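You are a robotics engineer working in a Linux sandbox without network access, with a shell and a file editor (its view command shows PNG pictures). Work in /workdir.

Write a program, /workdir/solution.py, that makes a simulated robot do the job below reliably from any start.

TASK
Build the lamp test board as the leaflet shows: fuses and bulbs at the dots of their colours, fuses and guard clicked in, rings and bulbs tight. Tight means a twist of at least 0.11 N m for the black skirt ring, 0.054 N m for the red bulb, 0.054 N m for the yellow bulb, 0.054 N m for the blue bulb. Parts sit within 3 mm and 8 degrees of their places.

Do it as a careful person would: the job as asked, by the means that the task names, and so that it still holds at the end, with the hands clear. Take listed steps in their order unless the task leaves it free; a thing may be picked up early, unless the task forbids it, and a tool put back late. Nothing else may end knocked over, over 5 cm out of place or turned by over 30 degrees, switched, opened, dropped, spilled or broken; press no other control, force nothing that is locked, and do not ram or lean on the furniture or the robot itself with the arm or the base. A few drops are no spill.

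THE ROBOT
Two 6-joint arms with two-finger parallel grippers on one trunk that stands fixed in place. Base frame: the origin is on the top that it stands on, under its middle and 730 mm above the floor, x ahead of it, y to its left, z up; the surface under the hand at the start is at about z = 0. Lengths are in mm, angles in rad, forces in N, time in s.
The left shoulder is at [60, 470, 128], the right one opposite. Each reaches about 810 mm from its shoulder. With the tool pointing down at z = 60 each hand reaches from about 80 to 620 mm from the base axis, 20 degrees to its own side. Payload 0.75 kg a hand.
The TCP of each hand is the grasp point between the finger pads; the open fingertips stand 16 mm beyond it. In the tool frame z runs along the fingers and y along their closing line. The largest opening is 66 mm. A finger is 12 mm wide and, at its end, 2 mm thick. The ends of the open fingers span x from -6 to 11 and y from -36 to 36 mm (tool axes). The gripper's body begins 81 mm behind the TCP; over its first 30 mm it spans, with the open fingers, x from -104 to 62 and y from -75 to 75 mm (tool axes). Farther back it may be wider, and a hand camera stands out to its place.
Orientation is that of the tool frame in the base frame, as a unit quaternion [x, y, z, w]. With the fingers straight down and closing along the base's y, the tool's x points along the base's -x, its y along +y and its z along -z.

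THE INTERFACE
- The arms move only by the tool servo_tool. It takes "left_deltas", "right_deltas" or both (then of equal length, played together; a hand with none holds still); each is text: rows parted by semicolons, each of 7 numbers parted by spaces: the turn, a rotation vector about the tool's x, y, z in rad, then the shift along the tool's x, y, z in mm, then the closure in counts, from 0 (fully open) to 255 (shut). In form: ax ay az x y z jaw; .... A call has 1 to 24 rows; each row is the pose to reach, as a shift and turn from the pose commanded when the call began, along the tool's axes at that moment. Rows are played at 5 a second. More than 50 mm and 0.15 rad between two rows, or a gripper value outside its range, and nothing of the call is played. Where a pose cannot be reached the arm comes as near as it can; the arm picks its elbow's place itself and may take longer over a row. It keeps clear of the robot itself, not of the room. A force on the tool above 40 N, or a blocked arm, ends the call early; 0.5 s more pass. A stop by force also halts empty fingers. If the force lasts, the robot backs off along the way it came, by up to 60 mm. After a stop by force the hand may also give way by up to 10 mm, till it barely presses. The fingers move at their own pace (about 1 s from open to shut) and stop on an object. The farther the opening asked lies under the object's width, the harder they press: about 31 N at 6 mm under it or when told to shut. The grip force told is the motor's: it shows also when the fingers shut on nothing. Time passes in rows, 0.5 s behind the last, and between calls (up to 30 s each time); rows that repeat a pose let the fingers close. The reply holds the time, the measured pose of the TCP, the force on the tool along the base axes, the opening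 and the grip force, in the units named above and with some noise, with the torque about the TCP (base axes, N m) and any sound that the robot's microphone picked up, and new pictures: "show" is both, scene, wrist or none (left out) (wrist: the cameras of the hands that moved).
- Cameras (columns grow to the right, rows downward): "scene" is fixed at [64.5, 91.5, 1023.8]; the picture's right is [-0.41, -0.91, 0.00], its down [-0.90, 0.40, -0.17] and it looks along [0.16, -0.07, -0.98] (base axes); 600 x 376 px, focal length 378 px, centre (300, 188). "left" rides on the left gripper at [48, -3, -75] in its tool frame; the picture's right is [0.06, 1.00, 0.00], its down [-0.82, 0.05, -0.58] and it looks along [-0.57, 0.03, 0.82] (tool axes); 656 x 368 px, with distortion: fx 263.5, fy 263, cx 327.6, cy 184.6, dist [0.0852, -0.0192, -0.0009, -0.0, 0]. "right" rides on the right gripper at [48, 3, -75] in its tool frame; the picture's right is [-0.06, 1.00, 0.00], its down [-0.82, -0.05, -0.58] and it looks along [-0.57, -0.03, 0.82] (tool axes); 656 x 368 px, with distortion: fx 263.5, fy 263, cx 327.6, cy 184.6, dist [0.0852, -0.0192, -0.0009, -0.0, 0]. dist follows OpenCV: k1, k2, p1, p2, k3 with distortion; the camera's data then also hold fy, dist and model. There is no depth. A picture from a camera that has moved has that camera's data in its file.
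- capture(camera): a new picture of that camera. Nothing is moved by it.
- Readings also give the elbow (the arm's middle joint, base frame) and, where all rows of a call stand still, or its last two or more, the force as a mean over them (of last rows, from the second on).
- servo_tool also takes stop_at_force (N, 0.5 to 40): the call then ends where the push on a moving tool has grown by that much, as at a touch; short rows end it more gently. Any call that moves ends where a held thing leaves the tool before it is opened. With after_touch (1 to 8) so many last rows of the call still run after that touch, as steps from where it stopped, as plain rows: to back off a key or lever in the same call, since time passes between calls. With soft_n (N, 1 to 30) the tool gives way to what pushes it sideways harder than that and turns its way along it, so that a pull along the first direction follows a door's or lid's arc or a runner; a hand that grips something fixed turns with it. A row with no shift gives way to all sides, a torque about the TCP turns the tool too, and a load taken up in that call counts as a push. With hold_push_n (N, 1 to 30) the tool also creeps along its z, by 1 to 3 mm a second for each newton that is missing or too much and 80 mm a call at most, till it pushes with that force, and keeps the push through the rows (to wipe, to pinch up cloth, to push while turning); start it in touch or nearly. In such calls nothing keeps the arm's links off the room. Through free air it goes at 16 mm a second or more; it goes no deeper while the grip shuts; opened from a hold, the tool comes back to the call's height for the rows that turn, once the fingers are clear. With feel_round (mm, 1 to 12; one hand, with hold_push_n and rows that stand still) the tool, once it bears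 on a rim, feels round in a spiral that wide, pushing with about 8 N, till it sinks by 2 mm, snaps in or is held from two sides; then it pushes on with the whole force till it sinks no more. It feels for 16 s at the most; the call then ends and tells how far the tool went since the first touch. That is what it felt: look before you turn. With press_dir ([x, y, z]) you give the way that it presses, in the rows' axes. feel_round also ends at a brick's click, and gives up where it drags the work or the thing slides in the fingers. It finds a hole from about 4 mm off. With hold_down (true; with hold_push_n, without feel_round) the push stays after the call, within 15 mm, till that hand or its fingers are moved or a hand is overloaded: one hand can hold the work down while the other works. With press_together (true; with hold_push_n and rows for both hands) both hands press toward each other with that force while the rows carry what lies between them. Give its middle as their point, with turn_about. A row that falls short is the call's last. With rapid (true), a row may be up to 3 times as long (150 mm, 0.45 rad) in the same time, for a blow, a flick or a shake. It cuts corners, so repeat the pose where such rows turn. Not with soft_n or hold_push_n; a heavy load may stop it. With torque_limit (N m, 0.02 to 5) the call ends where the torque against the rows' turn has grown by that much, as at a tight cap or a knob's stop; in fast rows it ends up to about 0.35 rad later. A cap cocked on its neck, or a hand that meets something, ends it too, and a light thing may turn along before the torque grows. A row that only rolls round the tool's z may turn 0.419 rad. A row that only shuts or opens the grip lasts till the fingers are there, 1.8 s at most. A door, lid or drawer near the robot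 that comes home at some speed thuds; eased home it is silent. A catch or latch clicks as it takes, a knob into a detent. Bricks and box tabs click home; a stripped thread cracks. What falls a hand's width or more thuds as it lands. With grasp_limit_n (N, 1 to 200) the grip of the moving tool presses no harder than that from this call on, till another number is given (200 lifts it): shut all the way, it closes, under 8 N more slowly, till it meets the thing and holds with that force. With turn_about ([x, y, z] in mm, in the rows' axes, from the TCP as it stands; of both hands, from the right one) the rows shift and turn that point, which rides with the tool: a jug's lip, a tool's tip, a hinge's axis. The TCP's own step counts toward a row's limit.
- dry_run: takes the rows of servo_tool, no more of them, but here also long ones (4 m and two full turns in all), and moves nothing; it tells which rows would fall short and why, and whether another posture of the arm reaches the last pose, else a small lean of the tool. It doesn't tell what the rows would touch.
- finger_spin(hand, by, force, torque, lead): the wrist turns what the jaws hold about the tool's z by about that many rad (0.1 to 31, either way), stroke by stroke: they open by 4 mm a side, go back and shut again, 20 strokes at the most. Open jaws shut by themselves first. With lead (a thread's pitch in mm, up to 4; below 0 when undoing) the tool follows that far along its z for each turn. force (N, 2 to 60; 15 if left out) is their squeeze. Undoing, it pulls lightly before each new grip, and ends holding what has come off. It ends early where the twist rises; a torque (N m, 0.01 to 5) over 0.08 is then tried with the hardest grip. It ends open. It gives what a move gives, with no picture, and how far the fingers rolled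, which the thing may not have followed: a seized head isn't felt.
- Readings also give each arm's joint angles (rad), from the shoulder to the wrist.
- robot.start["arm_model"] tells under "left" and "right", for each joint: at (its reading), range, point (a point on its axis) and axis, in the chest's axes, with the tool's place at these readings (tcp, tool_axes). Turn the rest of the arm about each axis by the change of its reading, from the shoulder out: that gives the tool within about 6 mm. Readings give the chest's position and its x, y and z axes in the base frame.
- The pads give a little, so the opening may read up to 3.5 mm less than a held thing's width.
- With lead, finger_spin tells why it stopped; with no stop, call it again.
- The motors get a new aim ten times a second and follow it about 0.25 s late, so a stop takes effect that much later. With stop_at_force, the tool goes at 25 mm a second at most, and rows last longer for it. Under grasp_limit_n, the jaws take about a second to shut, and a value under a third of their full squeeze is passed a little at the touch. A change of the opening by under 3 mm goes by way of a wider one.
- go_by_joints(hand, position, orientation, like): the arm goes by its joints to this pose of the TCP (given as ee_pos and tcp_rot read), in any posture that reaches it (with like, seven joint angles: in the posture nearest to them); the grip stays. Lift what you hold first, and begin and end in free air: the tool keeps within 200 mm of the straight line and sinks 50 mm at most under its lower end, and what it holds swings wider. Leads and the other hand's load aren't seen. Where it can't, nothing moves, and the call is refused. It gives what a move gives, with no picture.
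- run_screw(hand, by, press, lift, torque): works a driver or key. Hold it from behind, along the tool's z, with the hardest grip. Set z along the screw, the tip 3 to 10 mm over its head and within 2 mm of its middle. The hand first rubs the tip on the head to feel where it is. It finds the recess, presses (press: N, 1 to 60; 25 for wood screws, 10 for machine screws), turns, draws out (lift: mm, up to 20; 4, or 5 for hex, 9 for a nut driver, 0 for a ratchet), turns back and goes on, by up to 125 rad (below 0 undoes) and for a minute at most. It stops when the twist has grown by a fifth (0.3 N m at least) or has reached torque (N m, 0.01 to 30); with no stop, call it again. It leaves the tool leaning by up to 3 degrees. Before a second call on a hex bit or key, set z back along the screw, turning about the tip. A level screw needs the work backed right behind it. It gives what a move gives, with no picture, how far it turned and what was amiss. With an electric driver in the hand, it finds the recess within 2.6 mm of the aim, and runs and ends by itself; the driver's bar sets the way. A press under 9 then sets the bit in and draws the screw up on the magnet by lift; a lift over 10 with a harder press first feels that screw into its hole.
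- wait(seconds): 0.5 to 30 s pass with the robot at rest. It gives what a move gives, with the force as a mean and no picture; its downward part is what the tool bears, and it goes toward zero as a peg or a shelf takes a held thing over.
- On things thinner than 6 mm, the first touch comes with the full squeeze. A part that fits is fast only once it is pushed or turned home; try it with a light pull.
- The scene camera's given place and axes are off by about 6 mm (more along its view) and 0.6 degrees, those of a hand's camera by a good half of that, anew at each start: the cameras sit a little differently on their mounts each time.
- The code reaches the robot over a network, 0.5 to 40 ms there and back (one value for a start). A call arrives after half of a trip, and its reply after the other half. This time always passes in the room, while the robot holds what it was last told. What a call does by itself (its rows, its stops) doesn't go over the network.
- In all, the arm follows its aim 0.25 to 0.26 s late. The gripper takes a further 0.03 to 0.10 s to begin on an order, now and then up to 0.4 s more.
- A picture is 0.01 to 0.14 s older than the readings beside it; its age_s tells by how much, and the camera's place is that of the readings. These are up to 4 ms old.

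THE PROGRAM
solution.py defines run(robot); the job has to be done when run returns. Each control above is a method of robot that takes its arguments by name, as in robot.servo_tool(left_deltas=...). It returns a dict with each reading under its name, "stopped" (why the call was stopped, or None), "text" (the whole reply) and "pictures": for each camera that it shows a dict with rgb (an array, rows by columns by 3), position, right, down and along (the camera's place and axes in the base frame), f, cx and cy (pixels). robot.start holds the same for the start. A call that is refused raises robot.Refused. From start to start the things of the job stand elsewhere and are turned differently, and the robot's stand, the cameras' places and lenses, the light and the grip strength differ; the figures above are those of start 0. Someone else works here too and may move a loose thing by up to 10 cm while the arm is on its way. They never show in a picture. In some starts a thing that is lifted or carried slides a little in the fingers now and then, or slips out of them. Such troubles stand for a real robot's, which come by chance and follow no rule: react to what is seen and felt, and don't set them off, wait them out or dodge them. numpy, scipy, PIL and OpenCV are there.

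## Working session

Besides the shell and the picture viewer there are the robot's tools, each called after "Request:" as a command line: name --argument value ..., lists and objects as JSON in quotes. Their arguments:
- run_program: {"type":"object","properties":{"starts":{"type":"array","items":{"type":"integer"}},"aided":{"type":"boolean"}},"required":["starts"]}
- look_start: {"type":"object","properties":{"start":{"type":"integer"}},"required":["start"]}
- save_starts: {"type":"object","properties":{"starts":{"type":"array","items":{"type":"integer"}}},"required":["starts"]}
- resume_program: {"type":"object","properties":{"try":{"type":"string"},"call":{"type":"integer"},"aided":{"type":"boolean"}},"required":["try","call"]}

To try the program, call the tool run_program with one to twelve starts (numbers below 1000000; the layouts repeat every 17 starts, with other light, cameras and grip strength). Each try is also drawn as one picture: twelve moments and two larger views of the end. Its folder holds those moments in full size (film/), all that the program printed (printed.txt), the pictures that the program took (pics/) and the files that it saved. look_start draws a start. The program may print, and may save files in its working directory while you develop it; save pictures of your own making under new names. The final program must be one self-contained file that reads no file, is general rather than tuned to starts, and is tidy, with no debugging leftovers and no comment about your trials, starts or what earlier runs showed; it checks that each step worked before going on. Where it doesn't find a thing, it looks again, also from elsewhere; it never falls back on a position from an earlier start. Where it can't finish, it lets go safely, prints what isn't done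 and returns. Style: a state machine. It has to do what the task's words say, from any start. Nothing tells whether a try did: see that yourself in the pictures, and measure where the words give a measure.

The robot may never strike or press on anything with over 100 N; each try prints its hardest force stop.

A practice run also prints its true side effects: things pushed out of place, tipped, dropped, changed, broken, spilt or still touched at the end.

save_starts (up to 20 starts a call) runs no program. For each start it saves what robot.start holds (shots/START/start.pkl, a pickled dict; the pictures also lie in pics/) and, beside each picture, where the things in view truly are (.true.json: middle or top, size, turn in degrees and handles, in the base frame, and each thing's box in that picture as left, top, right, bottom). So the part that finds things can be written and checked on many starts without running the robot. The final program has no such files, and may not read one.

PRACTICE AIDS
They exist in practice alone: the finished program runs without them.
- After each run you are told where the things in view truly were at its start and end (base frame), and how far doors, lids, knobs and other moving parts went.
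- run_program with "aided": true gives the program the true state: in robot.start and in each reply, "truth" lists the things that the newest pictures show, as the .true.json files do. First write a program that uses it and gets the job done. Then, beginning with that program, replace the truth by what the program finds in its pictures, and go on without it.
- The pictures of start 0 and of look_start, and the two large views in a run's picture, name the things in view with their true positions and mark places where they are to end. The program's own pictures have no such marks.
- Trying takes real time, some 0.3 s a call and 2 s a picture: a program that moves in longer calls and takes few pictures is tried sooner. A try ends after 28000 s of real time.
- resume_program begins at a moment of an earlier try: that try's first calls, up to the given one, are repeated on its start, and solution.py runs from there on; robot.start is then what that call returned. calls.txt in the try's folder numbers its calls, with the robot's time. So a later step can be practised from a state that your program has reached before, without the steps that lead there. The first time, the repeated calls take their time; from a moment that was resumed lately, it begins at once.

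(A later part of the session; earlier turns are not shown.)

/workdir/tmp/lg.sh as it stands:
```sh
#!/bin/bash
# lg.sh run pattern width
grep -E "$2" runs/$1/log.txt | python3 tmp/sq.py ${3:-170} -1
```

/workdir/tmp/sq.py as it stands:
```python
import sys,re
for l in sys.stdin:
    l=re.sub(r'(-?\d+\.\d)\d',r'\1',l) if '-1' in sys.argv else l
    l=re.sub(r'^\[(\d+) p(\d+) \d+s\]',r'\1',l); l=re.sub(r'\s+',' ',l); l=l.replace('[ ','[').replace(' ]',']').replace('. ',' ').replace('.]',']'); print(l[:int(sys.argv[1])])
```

```bash
cd /workdir && tmp/lg.sh 015_start3 . 220 | grep -v " -- \|dry" | sed -E 's/\| foot [-0-9,]+ z19-43 y[-0-9]+ t0//; s/\| shell [-0-9,]+ z27-5[23] y[-0-9]+ t0//; s/ tw [-0-9.]+//' | awk '!/opened|fixed/ || NR<22'
```

```text
243 board 0.9 136 [-0.2 0.3 0.2] [0.1 0.1 -1.0] [0.2 0.1 0.3] 
247 closed 12 0.1 42.2 10.1 
249 rolled [0.7 -0.1 0.0] w 42.2 9.8 F [-0.9 0.1 5.1] lead [1 13 5 2 -1 -11] 4.99 -97 
250 base 292,88 -93   | ring -0,24 z31-58 y193 t0 
252 opened [0.6 -0.3 0.0] w 65.9 0.1 F [-2.3 2.7 -0.1] lead [-0 -0 0 -1 0 4] 
256 closed 12 0.1 40.9 9.5 
258 rolled [-0.3 -0.3 0.4] w 40.9 9.1 F [-3 2 4.7] lead [-2 13 6 1 -4 -6] 4.94 -132 
259 base 292,88 -93   | ring 1,24 z30-57 y268 t0 
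261 opened [-0.2 0.1 0.4] w 65.9 0.1 F [-3 4 -1.8] lead [0 -0 0 2 -2 -0] 
265 closed 12 0.1 42.2 9.8 
267 > servo_tool stopped in row 13 (left hand): the torque grew by the amount asked; the commanded pose is now the measured one 
267 rolled [-0.2 -0.6 -0.1] w 41.2 10.3 F [1.2 -1.3 0.2] lead [0 0 -0 0 0 0] 2.95 220 
268 base 292,88 -93   | ring 1,24 z29-56 y121 t0 
270 opened [0.3 -1.0 1.8] w 65.9 0.0 F [1.3 -1 -4.8] lead [-0 4 1 2 0 -7] 
271 fixed [1.2 -1.0 2.0] w 65.9 0.1 F [0.2 1.4 -0.7] lead [0 0 0 4 2 -1] 
275 closed 12 0.1 42.0 10.0 
277 > servo_tool stopped in row 8 (left hand): the torque grew by the amount asked; the commanded pose is now the measured one 
277 rolled [-0.9 -3.0 1.1] w 40.9 10.5 F [2.1 -1.8 0.4] lead [0 0 -0 0 0 0] 0.38 -67 
278 base 292,88 -93   | ring 1,24 z29-56 y117 t0 
280 opened [-0.7 -3.4 3.2] w 65.9 0.1 F [1.2 -1.4 -4.6] lead [-0 4 0 1 0 -0] 
281 fixed [-0.6 -3.9 3.3] w 65.9 0.0 F [-0.5 -0.1 -0.5] lead [0 0 0 -2 2 0] 
287 closed 12 None 43.1 9.8 
289 rolled [0.2 0.2 -4.3] w 42.4 10.2 F [1.4 -2.6 4.3] lead [3 11 5 -3 3 -13] 0.37 -388 
290 base 292,88 -93   | ring 1,24 z29-56 y117 t0 
297 closed 12 0.2 43.1 9.4 
299 rolled [0.1 -0.0 -4.1] w 42.2 10.0 F [-2.2 2.7 1.9] lead [2 13 4 -3 2 -14] 0.36 -390 
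300 base 292,88 -93   | ring 1,24 z29-56 y117 t0 
307 closed 18 0.2 42.9 15.6 
309 > servo_tool stopped in row 9 (left hand): the torque grew by the amount asked; the commanded pose is now the measured one 
309 rolled [0.4 0.8 -3.8] w 42.0 16.0 F [0 -1.4 1.2] lead [0 -0 0 0 0 0] 0.34 -59 
310 base 292,88 -93   | ring 1,24 z29-56 y117 t0 
318 closed 18 None 42.9 15.6 
320 rolled [-0.2 -0.8 -2.5] w 42.0 16.5 F [-2.3 1.7 4.3] lead [-2 14 3 -3 3 -15] 0.35 -449 
321 base 292,88 -93   | ring 1,24 z29-56 y117 t0 
324 PLAN yellow bulb at the yellow dot 0.0 left True [468.6 135.6 6.1 -0 -0 -45] [313.9 87.1 35 0 0 -48] [0.5 0 58.5 0 180 0] 
328 seen 0.9 1.0 [-0.4 0.7 -0.7 0 0 0] (-3,1,0;0) 
333 grasp [0.3 -0.2 0.8] w 61.9 0.1 F [-7.4 5.6 -2] lead [0 0 -0 -1 -3 -1] 
334 closed [1.1 -0.5 1.5] w 43.1 32.6 F [-4 2.5 -0.7] lead [0 -0 3 1 -3 -0] 
335 tight way 8.0 6.0 [314.5 86.5 127.3] 
337 held 0.8 0.8 50 [1.2 0.2 1.5] [0 -0 0] handle [2.1 0.1 10.3] 
337 board 1.0 112 [-0.4 -0.2 -0.1] [0.9 0.9 0.0] [0.2 0.1 0.3] 
340 lined [0.0 -0.1 17.2] w 43.1 32.8 F [-3.4 4.4 -1.4] lead [-6 -0 2 -0 -4 10] [0.0 -0.0 0] 
346 sunk [1.5 -2.0 0.6] w 43.1 31.8 F [-6.4 10.9 9.4] lead [-5 23 4 -2 -10 6] 
350 board 1.0 128 [0.1 -0.0 -0.0] [0.6 0.5 1.7] [0.2 0.1 0.3] 
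350 RESULT yellow bulb at the yellow dot 0.9 [0.1 -0.2 1.3 0 0 -0] base 292,88 -93   | ring 1,24 z29-56 y118 t0 | bulb 1,24 z35-108 y10 t0 
353 board 0.9 138 [0.4 0.4 0.3] [0.2 0.5 -2.4] [0.2 0.1 0.3] 
357 closed 8 0.0 43.3 8.1 
359 rolled [-0.0 -0.5 -3.3] w 43.3 7.9 F [-1.7 3.9 2.5] lead [1 10 5 -0 1 -9] 4.91 -101 
360 base 292,88 -93   | ring 1,24 z29-56 y118 t0 | bulb 1,24 z32-105 y84 t0 
367 closed 8 0.0 43.7 8.2 
369 > servo_tool stopped in row 20 (left hand): the torque grew by the amount asked; the commanded pose is now the measured one 
369 rolled [0.0 -1.1 -4.1] w 44.1 9.2 F [1.6 -2.8 0.4] lead [0 -0 0 0 0 0] 4.67 152 
370 base 292,88 -93  | shell 1,24 z27-53 y-4 t1 | ring 1,24 z29-56 y117 t0 | bulb 1,25 z30-103 y185 t1 
379 closed 8 0.0 43.9 8.1 
381 > servo_tool stopped in row 6 (left hand): the torque grew by the amount asked; the commanded pose is now the measured one 
381 rolled [-0.1 -1.8 -1.4] w 42.9 5.2 F [2.8 -2.5 0.8] lead [0 -0 0 0 0 0] 0.26 93 
382 base 292,88 -93   | ring 1,24 z29-56 y117 t0 | bulb 1,25 z30-103 y182 t0 
390 closed 8 None 43.9 8.7 
392 rolled [-0.3 -1.1 -1.6] w 43.5 7.4 F [-0.8 -0.8 3.4] lead [0 13 3 -5 3 -12] 0.38 -368 
393 base 292,88 -93   | ring 1,24 z29-56 y117 t0 | bulb 1,24 z30-103 y181 t0 
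400 closed 8 0.1 44.1 6.1 
402 > servo_tool stopped in row 8 (left hand): the torque grew by the amount asked; the commanded pose is now the measured one 
402 rolled [-0.1 -0.9 -3.4] w 42.9 8.4 F [2.1 -4.4 0.8] lead [0 -0 0 0 0 0] 0.25 13 
403 base 292,88 -93   | ring 1,24 z29-56 y117 t0 | bulb 1,24 z30-103 y182 t0 
412 closed 14 0.1 43.9 12.1 
414 > servo_tool stopped in row 3 (left hand): the torque grew by the amount asked; the commanded pose is now the measured one 
414 rolled [-0.8 0.1 -1.6] w 43.5 11.4 F [1.2 -2.8 2.7] lead [0 -0 0 0 0 0] 0.04 151 
415 base 292,88 -93   | ring 1,24 z29-56 y117 t0 | bulb 1,23 z30-103 y183 t0 
422 closed 14 None 43.9 12.0 
424 rolled [-0.6 -0.8 0.1] w 43.1 12.6 F [-3.4 2.4 3.4] lead [1 14 5 -6 1 -15] 0.35 -509 
425 base 292,88 -93   | ring 1,24 z29-56 y117 t0 | bulb 1,24 z30-103 y181 t0 
431 closed 22 None 43.5 19.4 
433 rolled [-0.8 -2.1 -0.3] w 42.8 18.7 F [-2.6 2 3.3] lead [-2 15 5 -3 1 -28] 0.32 -728 
434 base 292,88 -93   | ring 1,24 z29-56 y117 t0 | bulb 1,24 z30-103 y180 t0 
441 closed 200 None 43.3 33.3 
443 rolled [-0.4 -2.6 -0.5] w 42.6 30.0 F [-1.3 -1.6 5.6] lead [-1 13 8 -8 -2 -35] 0.35 -928 
444 base 292,88 -93   | ring 1,24 z29-56 y117 t0 | bulb 1,25 z30-103 y180 t0 
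448 real 302.4 cpu 1.4 
```

```bash
cd /workdir && ls && wc -l src/* dev/* && cat build.py && cat src/a_geom.py src/c_arm.py
```

```text
build.py
dev
pics
runs
shots
solution.py
src
start0
tmp
   88 src/a_geom.py
  326 src/b_view.py
  284 src/c_arm.py
   46 src/d_fingers.py
   98 src/e_board.py
   93 src/f_room.py
  244 src/g_parts.py
  191 src/h_station.py
   94 src/i_plan.py
  236 src/j_job.py
   59 dev/common.py
   29 dev/hooks.py
   27 dev/t1.py
   12 dev/t2.py
   24 dev/t3.py
   69 dev/t4.py
   16 dev/t5.py
    3 dev/t6.py
   25 dev/t7.py
 1964 total
import sys,glob,re
parts=[re.sub(r'^from [a-z]_\w+ import \*\n+','',open(f).read()) for f in sorted(glob.glob('src/[a-z]_*.py'))]
s='\n\n'.join(p.rstrip('\n')+'\n' for p in parts)
saved=[a for a in sys.argv[1:] if a.endswith('.pkz')]; sys.argv=[a for a in sys.argv if a not in saved]
if len(sys.argv)>1:
    s=re.sub(r'(?m)^(\s*)#D ',r'\1',s)
    s+='\n\n'+open('dev/hooks.py').read()+'\n'+'\n'.join(open(f'dev/{a}.py').read() for a in sys.argv[1:])
    for f in saved:
        import base64; n,name=re.search(r'state_(\d+)_(\w+)',f).groups(); s+=f'\nSAVED_N={n}; SAVED_STATE={name!r}\nSAVED={base64.b64encode(open(f,"rb").read())!r}\n'
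else:
    s=re.sub(r'(?m)^\s*#D .*\n','',s)
open('solution.py','w').write(s); compile(s,'solution.py','exec'); print(len(s.split('\n')),'lines')
import itertools

import cv2
import numpy as np
from scipy.optimize import least_squares
from scipy.spatial.transform import Rotation

# ---------------------------------------------------------------- geometry

X, Y, Z = np.eye(3)


def unit(v):
    v = np.asarray(v, float)
    return v / np.maximum(np.linalg.norm(v, axis=-1, keepdims=True), 1e-12)


def length(v):
    return float(np.linalg.norm(v))


def turn(vector):
    """Rotation matrix of a rotation vector."""
    return cv2.Rodrigues(np.asarray(vector, float))[0]


def turn_vector(matrix):
    return Rotation.from_matrix(matrix).as_rotvec()


def turn_onto(a, b):
    """The least rotation that takes the direction a to the direction b."""
    axis = np.cross(a, b)
    return turn(unit(axis) * np.arctan2(length(axis), np.dot(a, b)))


def wrap(angle, period=2 * np.pi):
    return (angle + period / 2) % period - period / 2


def pose(rotation=np.eye(3), position=(0, 0, 0)):
    T = np.eye(4)
    T[:3, :3] = rotation
    T[:3, 3] = position
    return T


def shift(x, y, z):
    return pose(position=(x, y, z))


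def spin(angle):
    return pose(turn(Z * angle))


def inverse(T):
    return pose(T[:3, :3].T, -T[:3, :3].T @ T[:3, 3])


def apply(T, points):
    return np.asarray(points, float) @ T[:3, :3].T + T[:3, 3]


def step_pose(step):
    """Pose of six numbers: a shift and a rotation vector."""
    return pose(turn(step[3:]), step[:3])


def pose_step(T):
    return np.r_[T[:3, 3], turn_vector(T[:3, :3])]


def heading(direction):
    return float(np.arctan2(direction[1], direction[0]))


def level(angle):
    """The level unit vector with this heading."""
    return np.array([np.cos(angle), np.sin(angle), 0.0])


def tilt(T):
    return float(np.arccos(np.clip(T[2, 2], -1, 1)))


def pointing_down(position, yaw, pitch=0.0):
    """Tool pose with the fingers down; its camera looks toward the heading yaw."""
    return pose(turn(Z * yaw) @ turn(-Y * pitch) @ np.diag([-1.0, 1.0, -1.0]), position)
from b_view import *

# ---------------------------------------------------------------- the arms

JOINTS = [0, 1, 3, 4, 5, 6]
OPEN = 66.0
FINGER_END = 16.0
STIFFNESS = np.array([43.0, 265.0, 227.0, 10.0, 37.0, 10.0]) * 1000  # N mm per rad
FRICTION = np.array([5.0, 12.0, 9.0, 1.5, 2.0, 4.5]) / 1000  # rad by which a moving joint trails its aim
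SLIDING, TOUCH = 0.011, 0.014  # the shoulder's lead that lets it sink, and that on top of it for a light push
ROLL = np.eye(6)[5]
ROW_SHIFT, ROW_TURN, ROWS_A_CALL = 40.0, 0.125, 21


class Trouble(Exception):
    """A step did not go as planned."""


class Chain:
    """The geometry of one arm."""

    def __init__(self, model, chest):
        at, points, axes = (np.array(model[key], float)[JOINTS] for key in ("at", "point", "axis"))
        self.limits = np.array(model["range"], float)[JOINTS]
        self.shoulder = points[1] + np.round(chest)
        self.sense = np.sign(axes[0, 2])
        upper = turn(-Y * at[1]) @ turn(-axes[0] * at[0]) @ (points[2] - points[1])
        self.upper = upper * [1, 0, 1]
        self.fore = length(points[4] - points[2])
        self.hand = length(model["tcp"] - points[4])

    def frames(self, q):
        """The tool's pose, and a point on each joint's axis with that axis."""
        links = (0 * Z, self.upper, self.fore * Z, 0 * Z, 0 * Z, self.hand * Z)
        roll = self.sense * Z
        R, place, points, axes = np.eye(3), self.shoulder, [], []
        for angle, axis, link in zip(q, (roll, Y, Y, roll, Y, roll), links):
            points.append(place)
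            axes.append(R @ axis)
            R = R @ turn(axis * angle)
            place = place + R @ link
        return pose(R, place), np.array(points), np.array(axes)

    def tool(self, q):
        return self.frames(q)[0]

    def jacobian(self, q):
        T, points, axes = self.frames(q)
        return np.vstack([np.cross(axes, T[:3, 3] - points).T, axes.T])

    def solve(self, T, margin=None):
        """Joint angles of a tool pose; with a margin, None unless they keep that far from their limits."""
        wrist = T[:3, 3] - self.hand * T[:3, 2] - self.shoulder
        span, upper = length(wrist), length(self.upper)
        cosine = (span ** 2 - upper ** 2 - self.fore ** 2) / (2 * upper * self.fore)
        bend = np.arccos(np.clip(cosine, -1, 1))
        crook = np.arctan2(self.upper[0], self.upper[2])
        lift = np.arctan2(self.fore * np.sin(bend), upper + self.fore * np.cos(bend))
        waist = heading(wrist)
        shoulder = np.arctan2(length(wrist[:2]), wrist[2]) - lift - crook
        R = (turn(Z * waist) @ turn(Y * (shoulder + bend + crook))).T @ T[:3, :3]
        q = np.array([waist, shoulder, bend + crook, np.arctan2(R[1, 2], R[0, 2]),
                      np.arccos(np.clip(R[2, 2], -1, 1)), np.arctan2(R[2, 1], -R[2, 0])])
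        q[[0, 3, 5]] *= self.sense
        if margin is None:
            return q
        free = np.all(q > self.limits[:, 0] + margin) and np.all(q < self.limits[:, 1] - margin)
        return q if free and bend > 0.25 + margin and q[4] > 0.2 + margin and abs(q[3]) < 1.9 else None

    def sag(self, q):
        """How far each joint's aim lies from the joint under the arm's own weight."""
        elbow = (turn(Y * q[1]) @ self.upper)[0]
        fore = self.fore * np.sin(q[1] + q[2])
        return np.array([0, -0.0572 * elbow - 0.0242 * fore, -0.036 * fore, 0, 0, 0]) / 1000


class Arm:
    """One arm with its gripper. Poses are true ones: the joints' zero offsets are allowed for."""

    def __init__(self, robot, name):
        start = robot.start
        self.robot, self.name = robot, name
        self.chain = Chain(start["arm_model"][name], start["chest position"])
        self.side = np.sign(self.chain.shoulder[1])
        self.offsets = np.zeros(6)
        self.jaw, self.snaps = OPEN, 0
        self.take(start)
        self.told_mount = inverse(self.chain.tool(self.q)) @ View(start["pictures"][name]).told
        self.mount = self.told_mount
        self.lose_aim()

    def take(self, reply):
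        def reading(key):
            return reply[f"{self.name}_{key}"]

        q = np.array(reading("joint angles"))[JOINTS]
        T, rotation = self.chain.tool(q), Rotation.from_quat(reading("tcp_rot")).as_matrix()
        miss = np.r_[reading("ee_pos") - T[:3, 3], turn_vector(rotation @ T[:3, :3].T), np.zeros(6)]
        trust = np.repeat([1 / 0.06, 1 / 0.0007, 1 / 0.0006, 1 / 0.0006], 3)
        slopes = np.vstack([self.chain.jacobian(q), np.eye(6)]) * trust[:, None]
        self.q = q + np.linalg.lstsq(slopes, miss * trust, rcond=None)[0]
        self.width, self.grip = reading("width"), reading("grip_force")
        self.force, self.twist = np.array(reading("ft_force")), float(reading("torque") @ rotation[:, 2])
        self.stopped = reply.get("stopped")
        self.snaps += any(line.startswith("heard") and ("snap" in line or "click" in line) for line in reply["text"].splitlines())

    def lose_aim(self):
        """The commanded pose is no longer known exactly."""
        self.aim = self.q + self.chain.sag(self.q)
        self.way = np.zeros(6)
        self.aim_known = False

    def fix_aim(self):
        """In free air: commands the pose outright, so that it is known again."""
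        if self.aim_known:
            return
        aim = self.q + self.chain.sag(self.q)
        T = self.chain.tool(aim)
        try:
            reply = self.robot.go_by_joints(hand=self.name, position=T[:3, 3].tolist(), like=np.insert(aim, 2, 0).tolist(),
                                            orientation=Rotation.from_matrix(T[:3, :3]).as_quat().tolist())
        except self.robot.Refused:
            return
        self.take(reply)
        self.aim, self.aim_known = aim, not reply["stopped"]

    @property
    def tool(self):
        return self.chain.tool(self.q + self.offsets)

    def camera_at(self, q):
        return self.chain.tool(q + self.offsets) @ self.mount

    def solve(self, T, margin=None):
        """Motor angles of a true tool pose."""
        q = self.chain.solve(T, margin)
        if q is None:
            return None
        q = q - self.offsets
        return q if margin is None else self.chain.solve(self.chain.tool(q), margin)

    def rows(self, aims):
        origin = inverse(self.chain.tool(self.aim))
        closure = int(np.clip(round((OPEN - self.jaw) / 0.26), 0, 255))
        steps = (pose_step(origin @ self.chain.tool(aim)) for aim in aims)
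        return ";".join(" ".join(f"{v:.5f}" for v in (*s[3:], *s[:3])) + f" {closure}" for s in steps)

    def play(self, aims, **options):
        """Plays joint aims as rows."""
        rows, last = [], self.aim
        for aim in aims:
            step = pose_step(inverse(self.chain.tool(last)) @ self.chain.tool(aim))
            count = 1 + int(max(length(step[:3]) / 47, length(step[3:]) / (0.143 if length(step[:5]) > 1e-6 else 0.41)))
            rows += [last + (aim - last) * (k + 1) / count for k in range(count)]
            last = aim
        for first in range(0, len(rows), ROWS_A_CALL):
            part = rows[first:first + ROWS_A_CALL]
            reply = self.robot.servo_tool(**{f"{self.name}_deltas": self.rows(part)}, **options)
            self.take(reply)
            self.aim = part[-1]
            if reply["stopped"] or "out of reach" in reply["text"]:
                self.lose_aim()
                raise Trouble(f"the {self.name} arm stopped: {reply['stopped'] or 'it cannot get there'}")
        return reply

    def follow(self, path):
        """Takes the motors through these angles, with aims that lead by the sag and the friction."""
        lead, last, begin = self.aim - self.q - self.chain.sag(self.q), self.q, self.q
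        way, aims = self.way, []
        for q in path:
            step = q - last
            toward = np.sign(step) * FRICTION * 0.85 - lead
            turning = (np.sign(step) != way) & (toward * step > 0)
            lead = lead + np.clip(toward, *np.outer([-1, 1], np.abs(step) * np.where(turning, 12.0, 0.03)))
            way = np.where(np.sign(step) == way, way, 0)
            aims.append(q + self.chain.sag(q) + lead)
            last = q
        self.play(aims)
        moved = (self.q - begin) * np.sign(step) > 0.0015
        self.way = np.where(moved & (lead * step > 0), np.sign(step), 0)

    def between(self, first, last, share):
        """Motor angles part of the way along a straight line of the tool, which rolls the way its joint allows."""
        a, b = self.chain.tool(first), self.chain.tool(last)
        lean = turn(turn_vector(turn_onto(a[:3, 2], b[:3, 2])) * share)
        q = self.chain.solve(pose(lean @ a[:3, :3], a[:3, 3] + (b[:3, 3] - a[:3, 3]) * share))
        q[5] = first[5] + (last[5] - first[5]) * share
        return q

    def straight(self, first, last, pace=ROW_SHIFT):
        """Motor angles, row by row, on the straight way between two postures, easing in and out."""
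        a, b = self.chain.tool(first), self.chain.tool(last)
        distance = length(b[:3, 3] - a[:3, 3])
        poses = [self.chain.tool(self.between(first, last, share)) for share in np.linspace(0, 1, 5)]
        angle = sum(length(pose_step(inverse(p) @ n)[3:]) for p, n in zip(poses, poses[1:]))
        count = max(1, int(np.ceil(max(1.3 * distance / pace, 1.1 * angle / ROW_TURN) + min(distance / 8, 2.0))))
        speed = np.minimum(np.minimum(np.arange(count) + 1, 0.6 * (count - np.arange(count))), np.clip(count / 4, 1.5, 3))
        return [self.between(first, last, share) for share in np.cumsum(speed) / speed.sum()]

    def move(self, goal, pace=ROW_SHIFT):
        self.follow(self.straight(self.q, self.solve(goal), pace))

    def can_take(self, postures):
        """Asks the robot whether the arm would get through these postures without meeting itself."""
        way = [self.aim]
        for q in postures:
            way += [self.between(way[-1], q, share) for share in (0.25, 0.5, 0.75, 1.0)]
        reply = self.robot.dry_run(**{f"{self.name}_deltas": self.rows(way[1:])})
        #D log('dry', {k: v for k, v in reply.items() if k != 'pictures'})
        return "robot's body" not in reply["text"]

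    def wrist_trim(self, aside):
        """The turn of the wrist, which has the least friction, that shifts the tool sideways by this much."""
        trim = np.linalg.lstsq(self.chain.jacobian(self.q + self.offsets)[:3, 3:5], aside, rcond=0.2)[0]
        return np.r_[0, 0, 0, trim, trim[0] * -np.cos(self.q[4])]

    def shoulder_way(self):
        """How the tool moves for each rad that the shoulder alone lowers it."""
        return self.chain.jacobian(self.q + self.offsets)[:3, 1]

    def aside(self, goal):
        """How far beside a goal the shoulder alone would lower the tool."""
        miss, way = goal[:3, 3] - self.tool[:3, 3], self.shoulder_way()
        return miss - way * miss[2] / way[2]

    def resting_aim(self, lead=0.0):
        """The aim with which the shoulder and the elbow stick where they are, or the shoulder leads by this much."""
        return np.r_[self.aim[0], (self.q + self.chain.sag(self.q))[1:3] + [lead, 0], self.aim[3:]]

    def trim(self, goal, within):
        """Trims the wrist till the shoulder would lower the tool onto the goal. Tiny steps need a leap of the roll."""
        for _ in range(7):
            miss, twist = self.aside(goal), pose_step(inverse(self.tool) @ goal)[5] * self.chain.sense
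            if length(miss) <= within and abs(twist) < 0.014 * within:
                return
            aim = self.resting_aim() + 0.8 * (self.wrist_trim(miss) + twist * ROLL)
            self.play([aim - np.copysign(0.04, self.q[5]) * ROLL, aim, aim])

    def line_up(self, goal, above, within):
        """Brings the tool so far above a goal that the shoulder alone can do the rest."""
        q = self.solve(goal)
        way = self.chain.jacobian(q + self.offsets)[:3, 1]
        self.follow(self.straight(self.q, q + np.eye(6)[1] * above / way[2], 25.0))
        self.trim(goal, within)

    def sink(self, gate, depth=0.0):
        """Lowers the tool through a pose and so far beyond it, or till it rests on something with a light push.

        Only the shoulder is driven, as that shoves nothing aside; the wrist makes up for its arc afterwards.
        """
        extra, made_up = 0.0, 0.0
        for _ in range(10):
            before, way = self.tool[2, 3], self.shoulder_way()
            beyond = gate[2, 3] - before
            if beyond > depth - 0.9:
                return
            lead = min((beyond - depth) / way[2] + extra, TOUCH)
            trim = self.wrist_trim(way * [1, 1, 0] / way[2] * max(beyond - made_up, 0))
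            made_up = max(beyond, made_up)
            self.play([self.resting_aim(SLIDING + share * lead) + trim for share in (0.5, 1)])
            if before - self.tool[2, 3] < 0.7:
                if lead == TOUCH:
                    return
                extra += 0.004

    def rest(self):
        """Takes the push off the tool where it stands."""
        self.play([self.q + self.chain.sag(self.q)])
        self.way = np.zeros(6)

    def press(self, force):
        """Pushes straight down on what the tool rests on."""
        lead = self.chain.jacobian(self.q + self.offsets)[2] * -force / STIFFNESS
        aim = self.q + self.chain.sag(self.q) + lead + np.eye(6)[1] * SLIDING * 0.6
        self.play([(self.aim + aim) / 2, aim, aim])

    def set_jaw(self, opening, squeeze=200):
        self.jaw = opening
        self.play([self.aim], grasp_limit_n=squeeze)

    def roll(self, angle, pace, **options):
        """Turns the last joint alone to this angle, by so many rad a row."""
        count = int(abs(angle - self.aim[5]) / pace) + 1
        self.play(list(np.linspace(self.aim, np.r_[self.aim[:5], angle], count + 1)[1:]), **options)
```

```bash
cd /workdir && cat src/j_job.py src/i_plan.py
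```

```text
from i_plan import *

# ---------------------------------------------------------------- the job

NUDGES = ((0, 0), (0, 0), (0, 0), (1, 0), (-1, 0), (0, 1), (0, -1))  # mm, for the tries at putting a part in


class Seat:
    """The place of one part on the base."""

    def __init__(self, kind, x, y, name):
        self.kind, self.name = kind, name
        self.pose = shift(x, y, kind.seat_height)
        self.done, self.tries = False, 0


def leaflet():
    """The steps of the leaflet in their order, each as a list of seats."""
    fuses, bulbs = [Fuse(colour) for colour in COLOURS], [Bulb(colour) for colour in COLOURS]
    steps = [[Seat(fuse, (i - 1) * FUSE_STEP, FUSE_Y, fuse.name) for i, fuse in enumerate(fuses)],
             [Seat(Guard(), 0, FUSE_Y, "guard")]]
    for kinds in ([Foot()] * 3, [Shell()] * 3, [Ring()] * 3, bulbs):
        steps.append([Seat(kind, (i - 1) * LAMP_STEP, LAMP_Y, f"{kind.name} at the {COLOURS[i]} dot") for i, kind in enumerate(kinds)])
    return steps


class Job:
    """The state machine. Each state is a method that returns the next one."""

    def __init__(self, robot):
        self.steps = leaflet()
        self.seats = [seat for step in self.steps for seat in step]
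        self.station = Station(robot, [Part(seat.kind) for seat in self.seats])
        self.barred = []
        self.seat = self.part = self.plan = self.arm = self.grip = self.goal = None
        self.lost_at = None

    def run(self, state=None):
        state = state or self.survey
        while state is not None:
            #D on_state(self, state)
            try:
                state = state()
            except (Trouble, self.station.robot.Refused) as trouble:
                #D log('TROUBLE', trouble)
                state = self.recover

    @property
    def kind(self):
        return self.seat.kind

    def survey(self):
        self.station.survey(SURVEY)
        self.station.study_board()
        #D event('calibrated', offsets=[a.offsets for a in self.station.arms], mounts=[a.mount for a in self.station.arms], board=self.station.board)
        return self.take_stock

    def take_stock(self):
        station = self.station
        for seat in sorted(self.seats[::-1], key=lambda seat: isinstance(seat.kind, Guard)):
            station.take_stock(seat.kind, [view for _, view in station.views])
        station.chart()
        return self.choose

    def choose(self):
        station = self.station
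        seats = next((step for step in ([seat for seat in step if not seat.done] for step in self.steps) if step), None)
        if seats is None:
            return self.finish
        parts = [part for part in station.parts if part.seat is None and any(part.kind is seat.kind for seat in seats)]
        plans = {(seat, part): Planner(station, part, station.board @ seat.pose, self.barred).plan()
                 if part.kind is seat.kind and part.pose is not None else Plan() for seat in seats for part in parts}
        pairing = min((list(zip(seats, order)) for order in itertools.permutations(parts)),
                      key=lambda pairs: sum(min(plans[pair].cost, 50) for pair in pairs))
        self.seat, self.part = min(pairing, key=lambda pair: plans[pair].cost)
        self.plan = plans[self.seat, self.part]
        self.seat.tries += 1
        if self.seat.tries > 6:
            return self.finish
        if self.plan.arm is None:
            return self.search
        self.arm = self.plan.arm
        #D log('PLAN', self.seat.name, self.plan.cost, self.arm.name, self.plan.final, lp(self.plan.source), lp(self.plan.target), lp(self.plan.grip))
        return self.approach

    def search(self):
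        station, views = self.station, []
        goals = [(arm, pointing_down((x, y * arm.side, z), np.radians(yaw * arm.side), np.radians(pitch)))
                 for arm in station.arms for x, y, z, yaw, pitch in SURVEY]
        if self.lost_at is not None:
            goals.insert(0, (self.arm, station.viewpoint(self.arm, self.lost_at, 280, 0.0)))
        for arm, goal in goals:
            if goal is not None:
                station.travel(arm, goal)
                station.take_stock(self.kind, [station.look(arm)])
                if self.part.pose is not None:
                    break
        return self.choose

    def approach(self):
        station, arm, kind, plan = self.station, self.arm, self.kind, self.plan
        tool = plan.source @ inverse(plan.grip)
        rise = apply(plan.source, kind.corners)[:, 2].max() - tool[2, 3] + FINGER_END + HOVER
        arm.jaw = opening_for(kind)
        station.travel(arm, raised(tool, rise))
        other = plan.target @ inverse(plan.grip)
        arm.can_take([arm.solve(T) for T in (tool, raised(tool, rise), raised(other, rise), other)])
        view = station.look(arm)
        fit = kind.refit(view, plan.source, view.hidden)
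        #D log('  seen', fit.score, fit.share, lp(inverse(plan.source) @ fit.pose), truth_error(kind, fit.pose))
        if fit.score < 0.6:
            self.lost_at, self.part.pose = self.part.middle, None
            return self.search
        self.part.pose = fit.pose
        step = pose_step(inverse(plan.source) @ fit.pose)
        if length(step[:3]) > 10 or length(step[3:]) > 0.3:
            return self.choose
        return self.grasp

    def holds(self):
        return abs(self.arm.width - self.kind.width + 1) < 3

    def grasp(self):
        arm = self.arm
        tool = self.part.pose @ inverse(self.plan.grip)
        arm.line_up(tool, 3.0, 1.0)
        arm.sink(tool)
        arm.rest()
        self.grip = inverse(arm.tool) @ self.part.pose
        #D state(arm, 'grasp', tool)
        arm.set_jaw(0)
        #D state(arm, 'closed', tool)
        if not self.holds():
            raise Trouble(f"the fingers missed the {self.kind.name}")
        self.part.pose, self.attempt = None, 0
        bottom = apply(arm.tool @ self.grip, self.kind.corners)[:, 2].min()
        arm.move(raised(arm.tool, max(42 - bottom, 25)), 20.0)
        self.goal = self.plan.target
        return self.carry

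    def carry(self):
        self.station.travel(self.arm, raised(self.goal @ inverse(self.grip), self.kind.entry + HOVER), apply(self.grip, self.kind.corners))
        return self.aim

    def see_held(self, view):
        arm = self.arm
        fit = self.kind.fit(view, arm.tool @ self.grip, np.array([2, 1, 2, 0.02, 0.06, 0.06]), (12, 4, 2.5), axes=arm.tool[:3, :3])
        #D log('  held', fit.score, fit.support, fit.count, fit.values[:3], np.degrees(fit.values[3:]), 'handle', apply(inverse(arm.tool) @ fit.pose, self.kind.handle))
        if fit.support > 0.6:
            self.grip = inverse(arm.tool) @ fit.pose

    def aim(self):
        station, arm = self.station, self.arm
        view = station.look(arm)
        self.see_held(view)
        if self.plan.final:
            on_board = inverse(station.board) @ self.plan.target
            board = station.see_board(view, self.seat.pose[:3, 3], [apply(arm.tool @ self.grip, self.kind.corners)])
            if board is None:
                raise Trouble("the base is not where it was")
            self.goal, self.plan.target = board @ on_board, station.board @ on_board
        return self.insert

    def insert(self):
        arm, kind = self.arm, self.kind
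        tool = shift(*NUDGES[self.attempt], 0) @ self.goal @ inverse(self.grip)
        entry = kind.entry if self.plan.final else 0.0
        arm.line_up(raised(tool, entry), 5.0, 0.6)
        #D state(arm, 'lined', tool, arm.aside(raised(tool, entry)))
        arm.sink(raised(tool, entry), entry + 3)
        #D state(arm, 'sunk', tool)
        miss = arm.tool[:3, 3] - tool[:3, 3]
        if not self.plan.final:
            return self.release
        if kind.clicks and miss[2] < 8 and abs(miss @ self.goal[:3, 0]) < 0.9:
            return self.press
        if not kind.clicks and miss[2] < 3:
            return self.release
        self.attempt += 1
        arm.rest()
        arm.move(raised(tool, entry + HOVER), 20.0)
        if self.attempt == len(NUDGES):
            raise Trouble(f"the {kind.name} does not go in")
        return self.aim

    def press(self):
        arm, snaps = self.arm, self.arm.snaps
        #D view = self.station.look(arm); self.see_held(view); log(truth_on_board(self.seat))
        for force in (12, 18, 24, 30):
            heard = arm.snaps > snaps
            arm.press(force)
            #D state(arm, f'press {force}', self.goal @ inverse(self.grip))
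            if heard:
                break
        return self.release

    def release(self):
        arm = self.arm
        arm.rest()
        self.part.pose, self.grip = arm.tool @ self.grip, None
        arm.set_jaw(self.kind.width + 10)
        top = apply(self.part.pose, self.kind.corners)[:, 2].max()
        arm.move(raised(arm.tool, top + FINGER_END + HOVER - arm.tool[2, 3]), 20.0)
        return self.check if self.plan.final else self.choose

    def check(self):
        station, kind, part = self.station, self.kind, self.part
        self.arm.jaw = OPEN
        view = station.look(self.arm)
        board = station.see_board(view, self.seat.pose[:3, 3])
        board = station.board if board is None else board
        fit = kind.fit(view, board @ self.seat.pose, np.array([1, 1, 4, 0.03, 0.03, 0.1]), (14, 4, 2.5))
        #D log('RESULT', self.seat.name, fit.score, lp(inverse(board @ self.seat.pose) @ fit.pose), truth_on_board(self.seat))
        part.pose, part.seat = station.board @ self.seat.pose, self.seat
        self.goal = board @ self.seat.pose
        if kind.thread:
            return self.screw
        self.seat.done = True
        return self.choose

    def screw(self):
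        self.seat.done = True
        return self.finish

    def recover(self):
        return self.finish

    def finish(self):
        for seat in self.seats:
            if not seat.done:
                pass
        return None


def run(robot):
    Job(robot).run()
from h_station import *

# ---------------------------------------------------------------- choosing hand and grip

HOVER = 22.0  # how far above its goal the tool stops to look
STOPOVER_COST = 1.5  # of setting a part down on the way to grip it anew


def raised(T, height):
    return shift(0, 0, height) @ T


class Plan:
    """Which arm takes a part, how it holds it, and the part's poses when it is taken and when it is let go."""

    def __init__(self, cost=np.inf, arm=None, grip=None, source=None, target=None):
        self.cost, self.arm, self.grip, self.source, self.target = cost, arm, grip, source, target
        self.final = True


class Planner:
    """Finds the cheapest way to take a part to its seat."""

    def __init__(self, station, part, target, barred):
        self.station, self.part, self.kind, self.target, self.barred = station, part, part.kind, target, barred
        board, *others = station.bodies(part)
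        self.solids = Solids([board] + [body for body in others if length((body.mean(0) - target[:3, 3])[:2]) > 8])
        self.points = hand_points(opening_for(part.kind))

    def cost_at(self, arm, tool, rise):
        """What it costs to work with the tool in this pose, coming from so far above."""
        q, above = arm.solve(tool, 0.06), arm.solve(raised(tool, rise), 0.03)
        if q is None or above is None or apply(tool, self.points)[:, 2].min() < -2.5:
            return np.inf
        if any(other is arm and length(pose_step(inverse(T) @ tool) * [1, 1, 1, 50, 50, 50]) < 15 for other, T in self.barred):
            return np.inf
        room = min(self.station.clearance(arm, angles, self.solids, self.points) for angles in (q, above))
        return 0.03 * q[5] ** 2 + 0.5 * (np.pi - tilt(tool)) + 0.03 * max(8 - room, 0) + 0.1 * max(2 - room, 0) ** 2

    def best_turn(self, arm, T, grip, rise):
        """The cost and pose of the cheapest of the part's like poses."""
        options = [T @ same for same in self.kind.symmetries()]
        tools = [option @ inverse(grip) for option in options]
        costs = [self.cost_at(arm, tool, rise) if tool[2, 2] < -0.6 else np.inf for tool in tools]
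        return min(costs), options[int(np.argmin(costs))]

    def direct(self, source, targets, limit=np.inf, arms=None):
        best = Plan(limit)
        for arm in arms or self.station.arms:
            if max(length((T[:3, 3] - arm.chain.shoulder)[:2]) for T in (source, targets[0])) > 740:
                continue
            for cost, grip in self.kind.grips():
                if cost >= best.cost:
                    continue
                taking, turned = self.best_turn(arm, source, grip, 50)
                for target in targets if cost + taking < best.cost else ():
                    leaving, goal = self.best_turn(arm, target, grip, self.kind.entry + HOVER)
                    if cost + taking + leaving < best.cost:
                        best = Plan(cost + taking + leaving, arm, grip, turned, goal)
        return best

    def stopovers(self, target):
        """Bare places on the table for the part, the handiest first."""
        room, size = self.station.room, np.linalg.norm(self.kind.corners[:, :2], axis=1).max()
        places = room.places[::3, ::3][room.bare[::3, ::3] > size]
        spans = np.array([np.linalg.norm((places - arm.chain.shoulder)[:, :2], axis=1) for arm in self.station.arms])
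        first, second = (spans[int(T[1, 3] < 0)] for T in (self.part.pose, target))
        keep = (first < 660) & (second < 640) & (spans.min(0) > 260) & (np.hypot(*places[:, :2].T) > 130)
        free = np.array([min(self.solids.clearance(place), room.at(room.bare, place)) - size for place in places[keep]])
        costs = (np.maximum(first[keep] - 550, 0) + np.maximum(second[keep] - 530, 0) + 5 * np.maximum(28 - free, 0)
                 + 0.1 * np.linalg.norm(places[keep] - target[:3, 3], axis=1))
        chosen = []
        for index in np.argsort(costs):
            if len(chosen) < 4 and free[index] > 6 and all(length(places[keep][index] - other) > 50 for other in chosen):
                chosen.append(places[keep][index])
        return chosen

    def plan(self):
        target = self.target
        best = self.direct(self.part.pose, [target])
        resting = -self.kind.corners[:, 2].min()
        for place in self.stopovers(target) if best.cost > STOPOVER_COST + 0.3 else ():
            spots = [shift(*place[:2], resting) @ spin(angle) for angle in np.arange(0, self.kind.period or 0.1, np.pi / 3)]
            there = self.direct(self.part.pose, spots, best.cost - STOPOVER_COST)
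            if there.arm is not None:
                onward = self.direct(there.target, [target], best.cost - STOPOVER_COST - there.cost)
                if onward.arm is not None:
                    there.cost, there.final = there.cost + STOPOVER_COST + onward.cost, False
                    best = there
        return best


def opening_for(kind):
    return min(kind.width + 17, OPEN)
```

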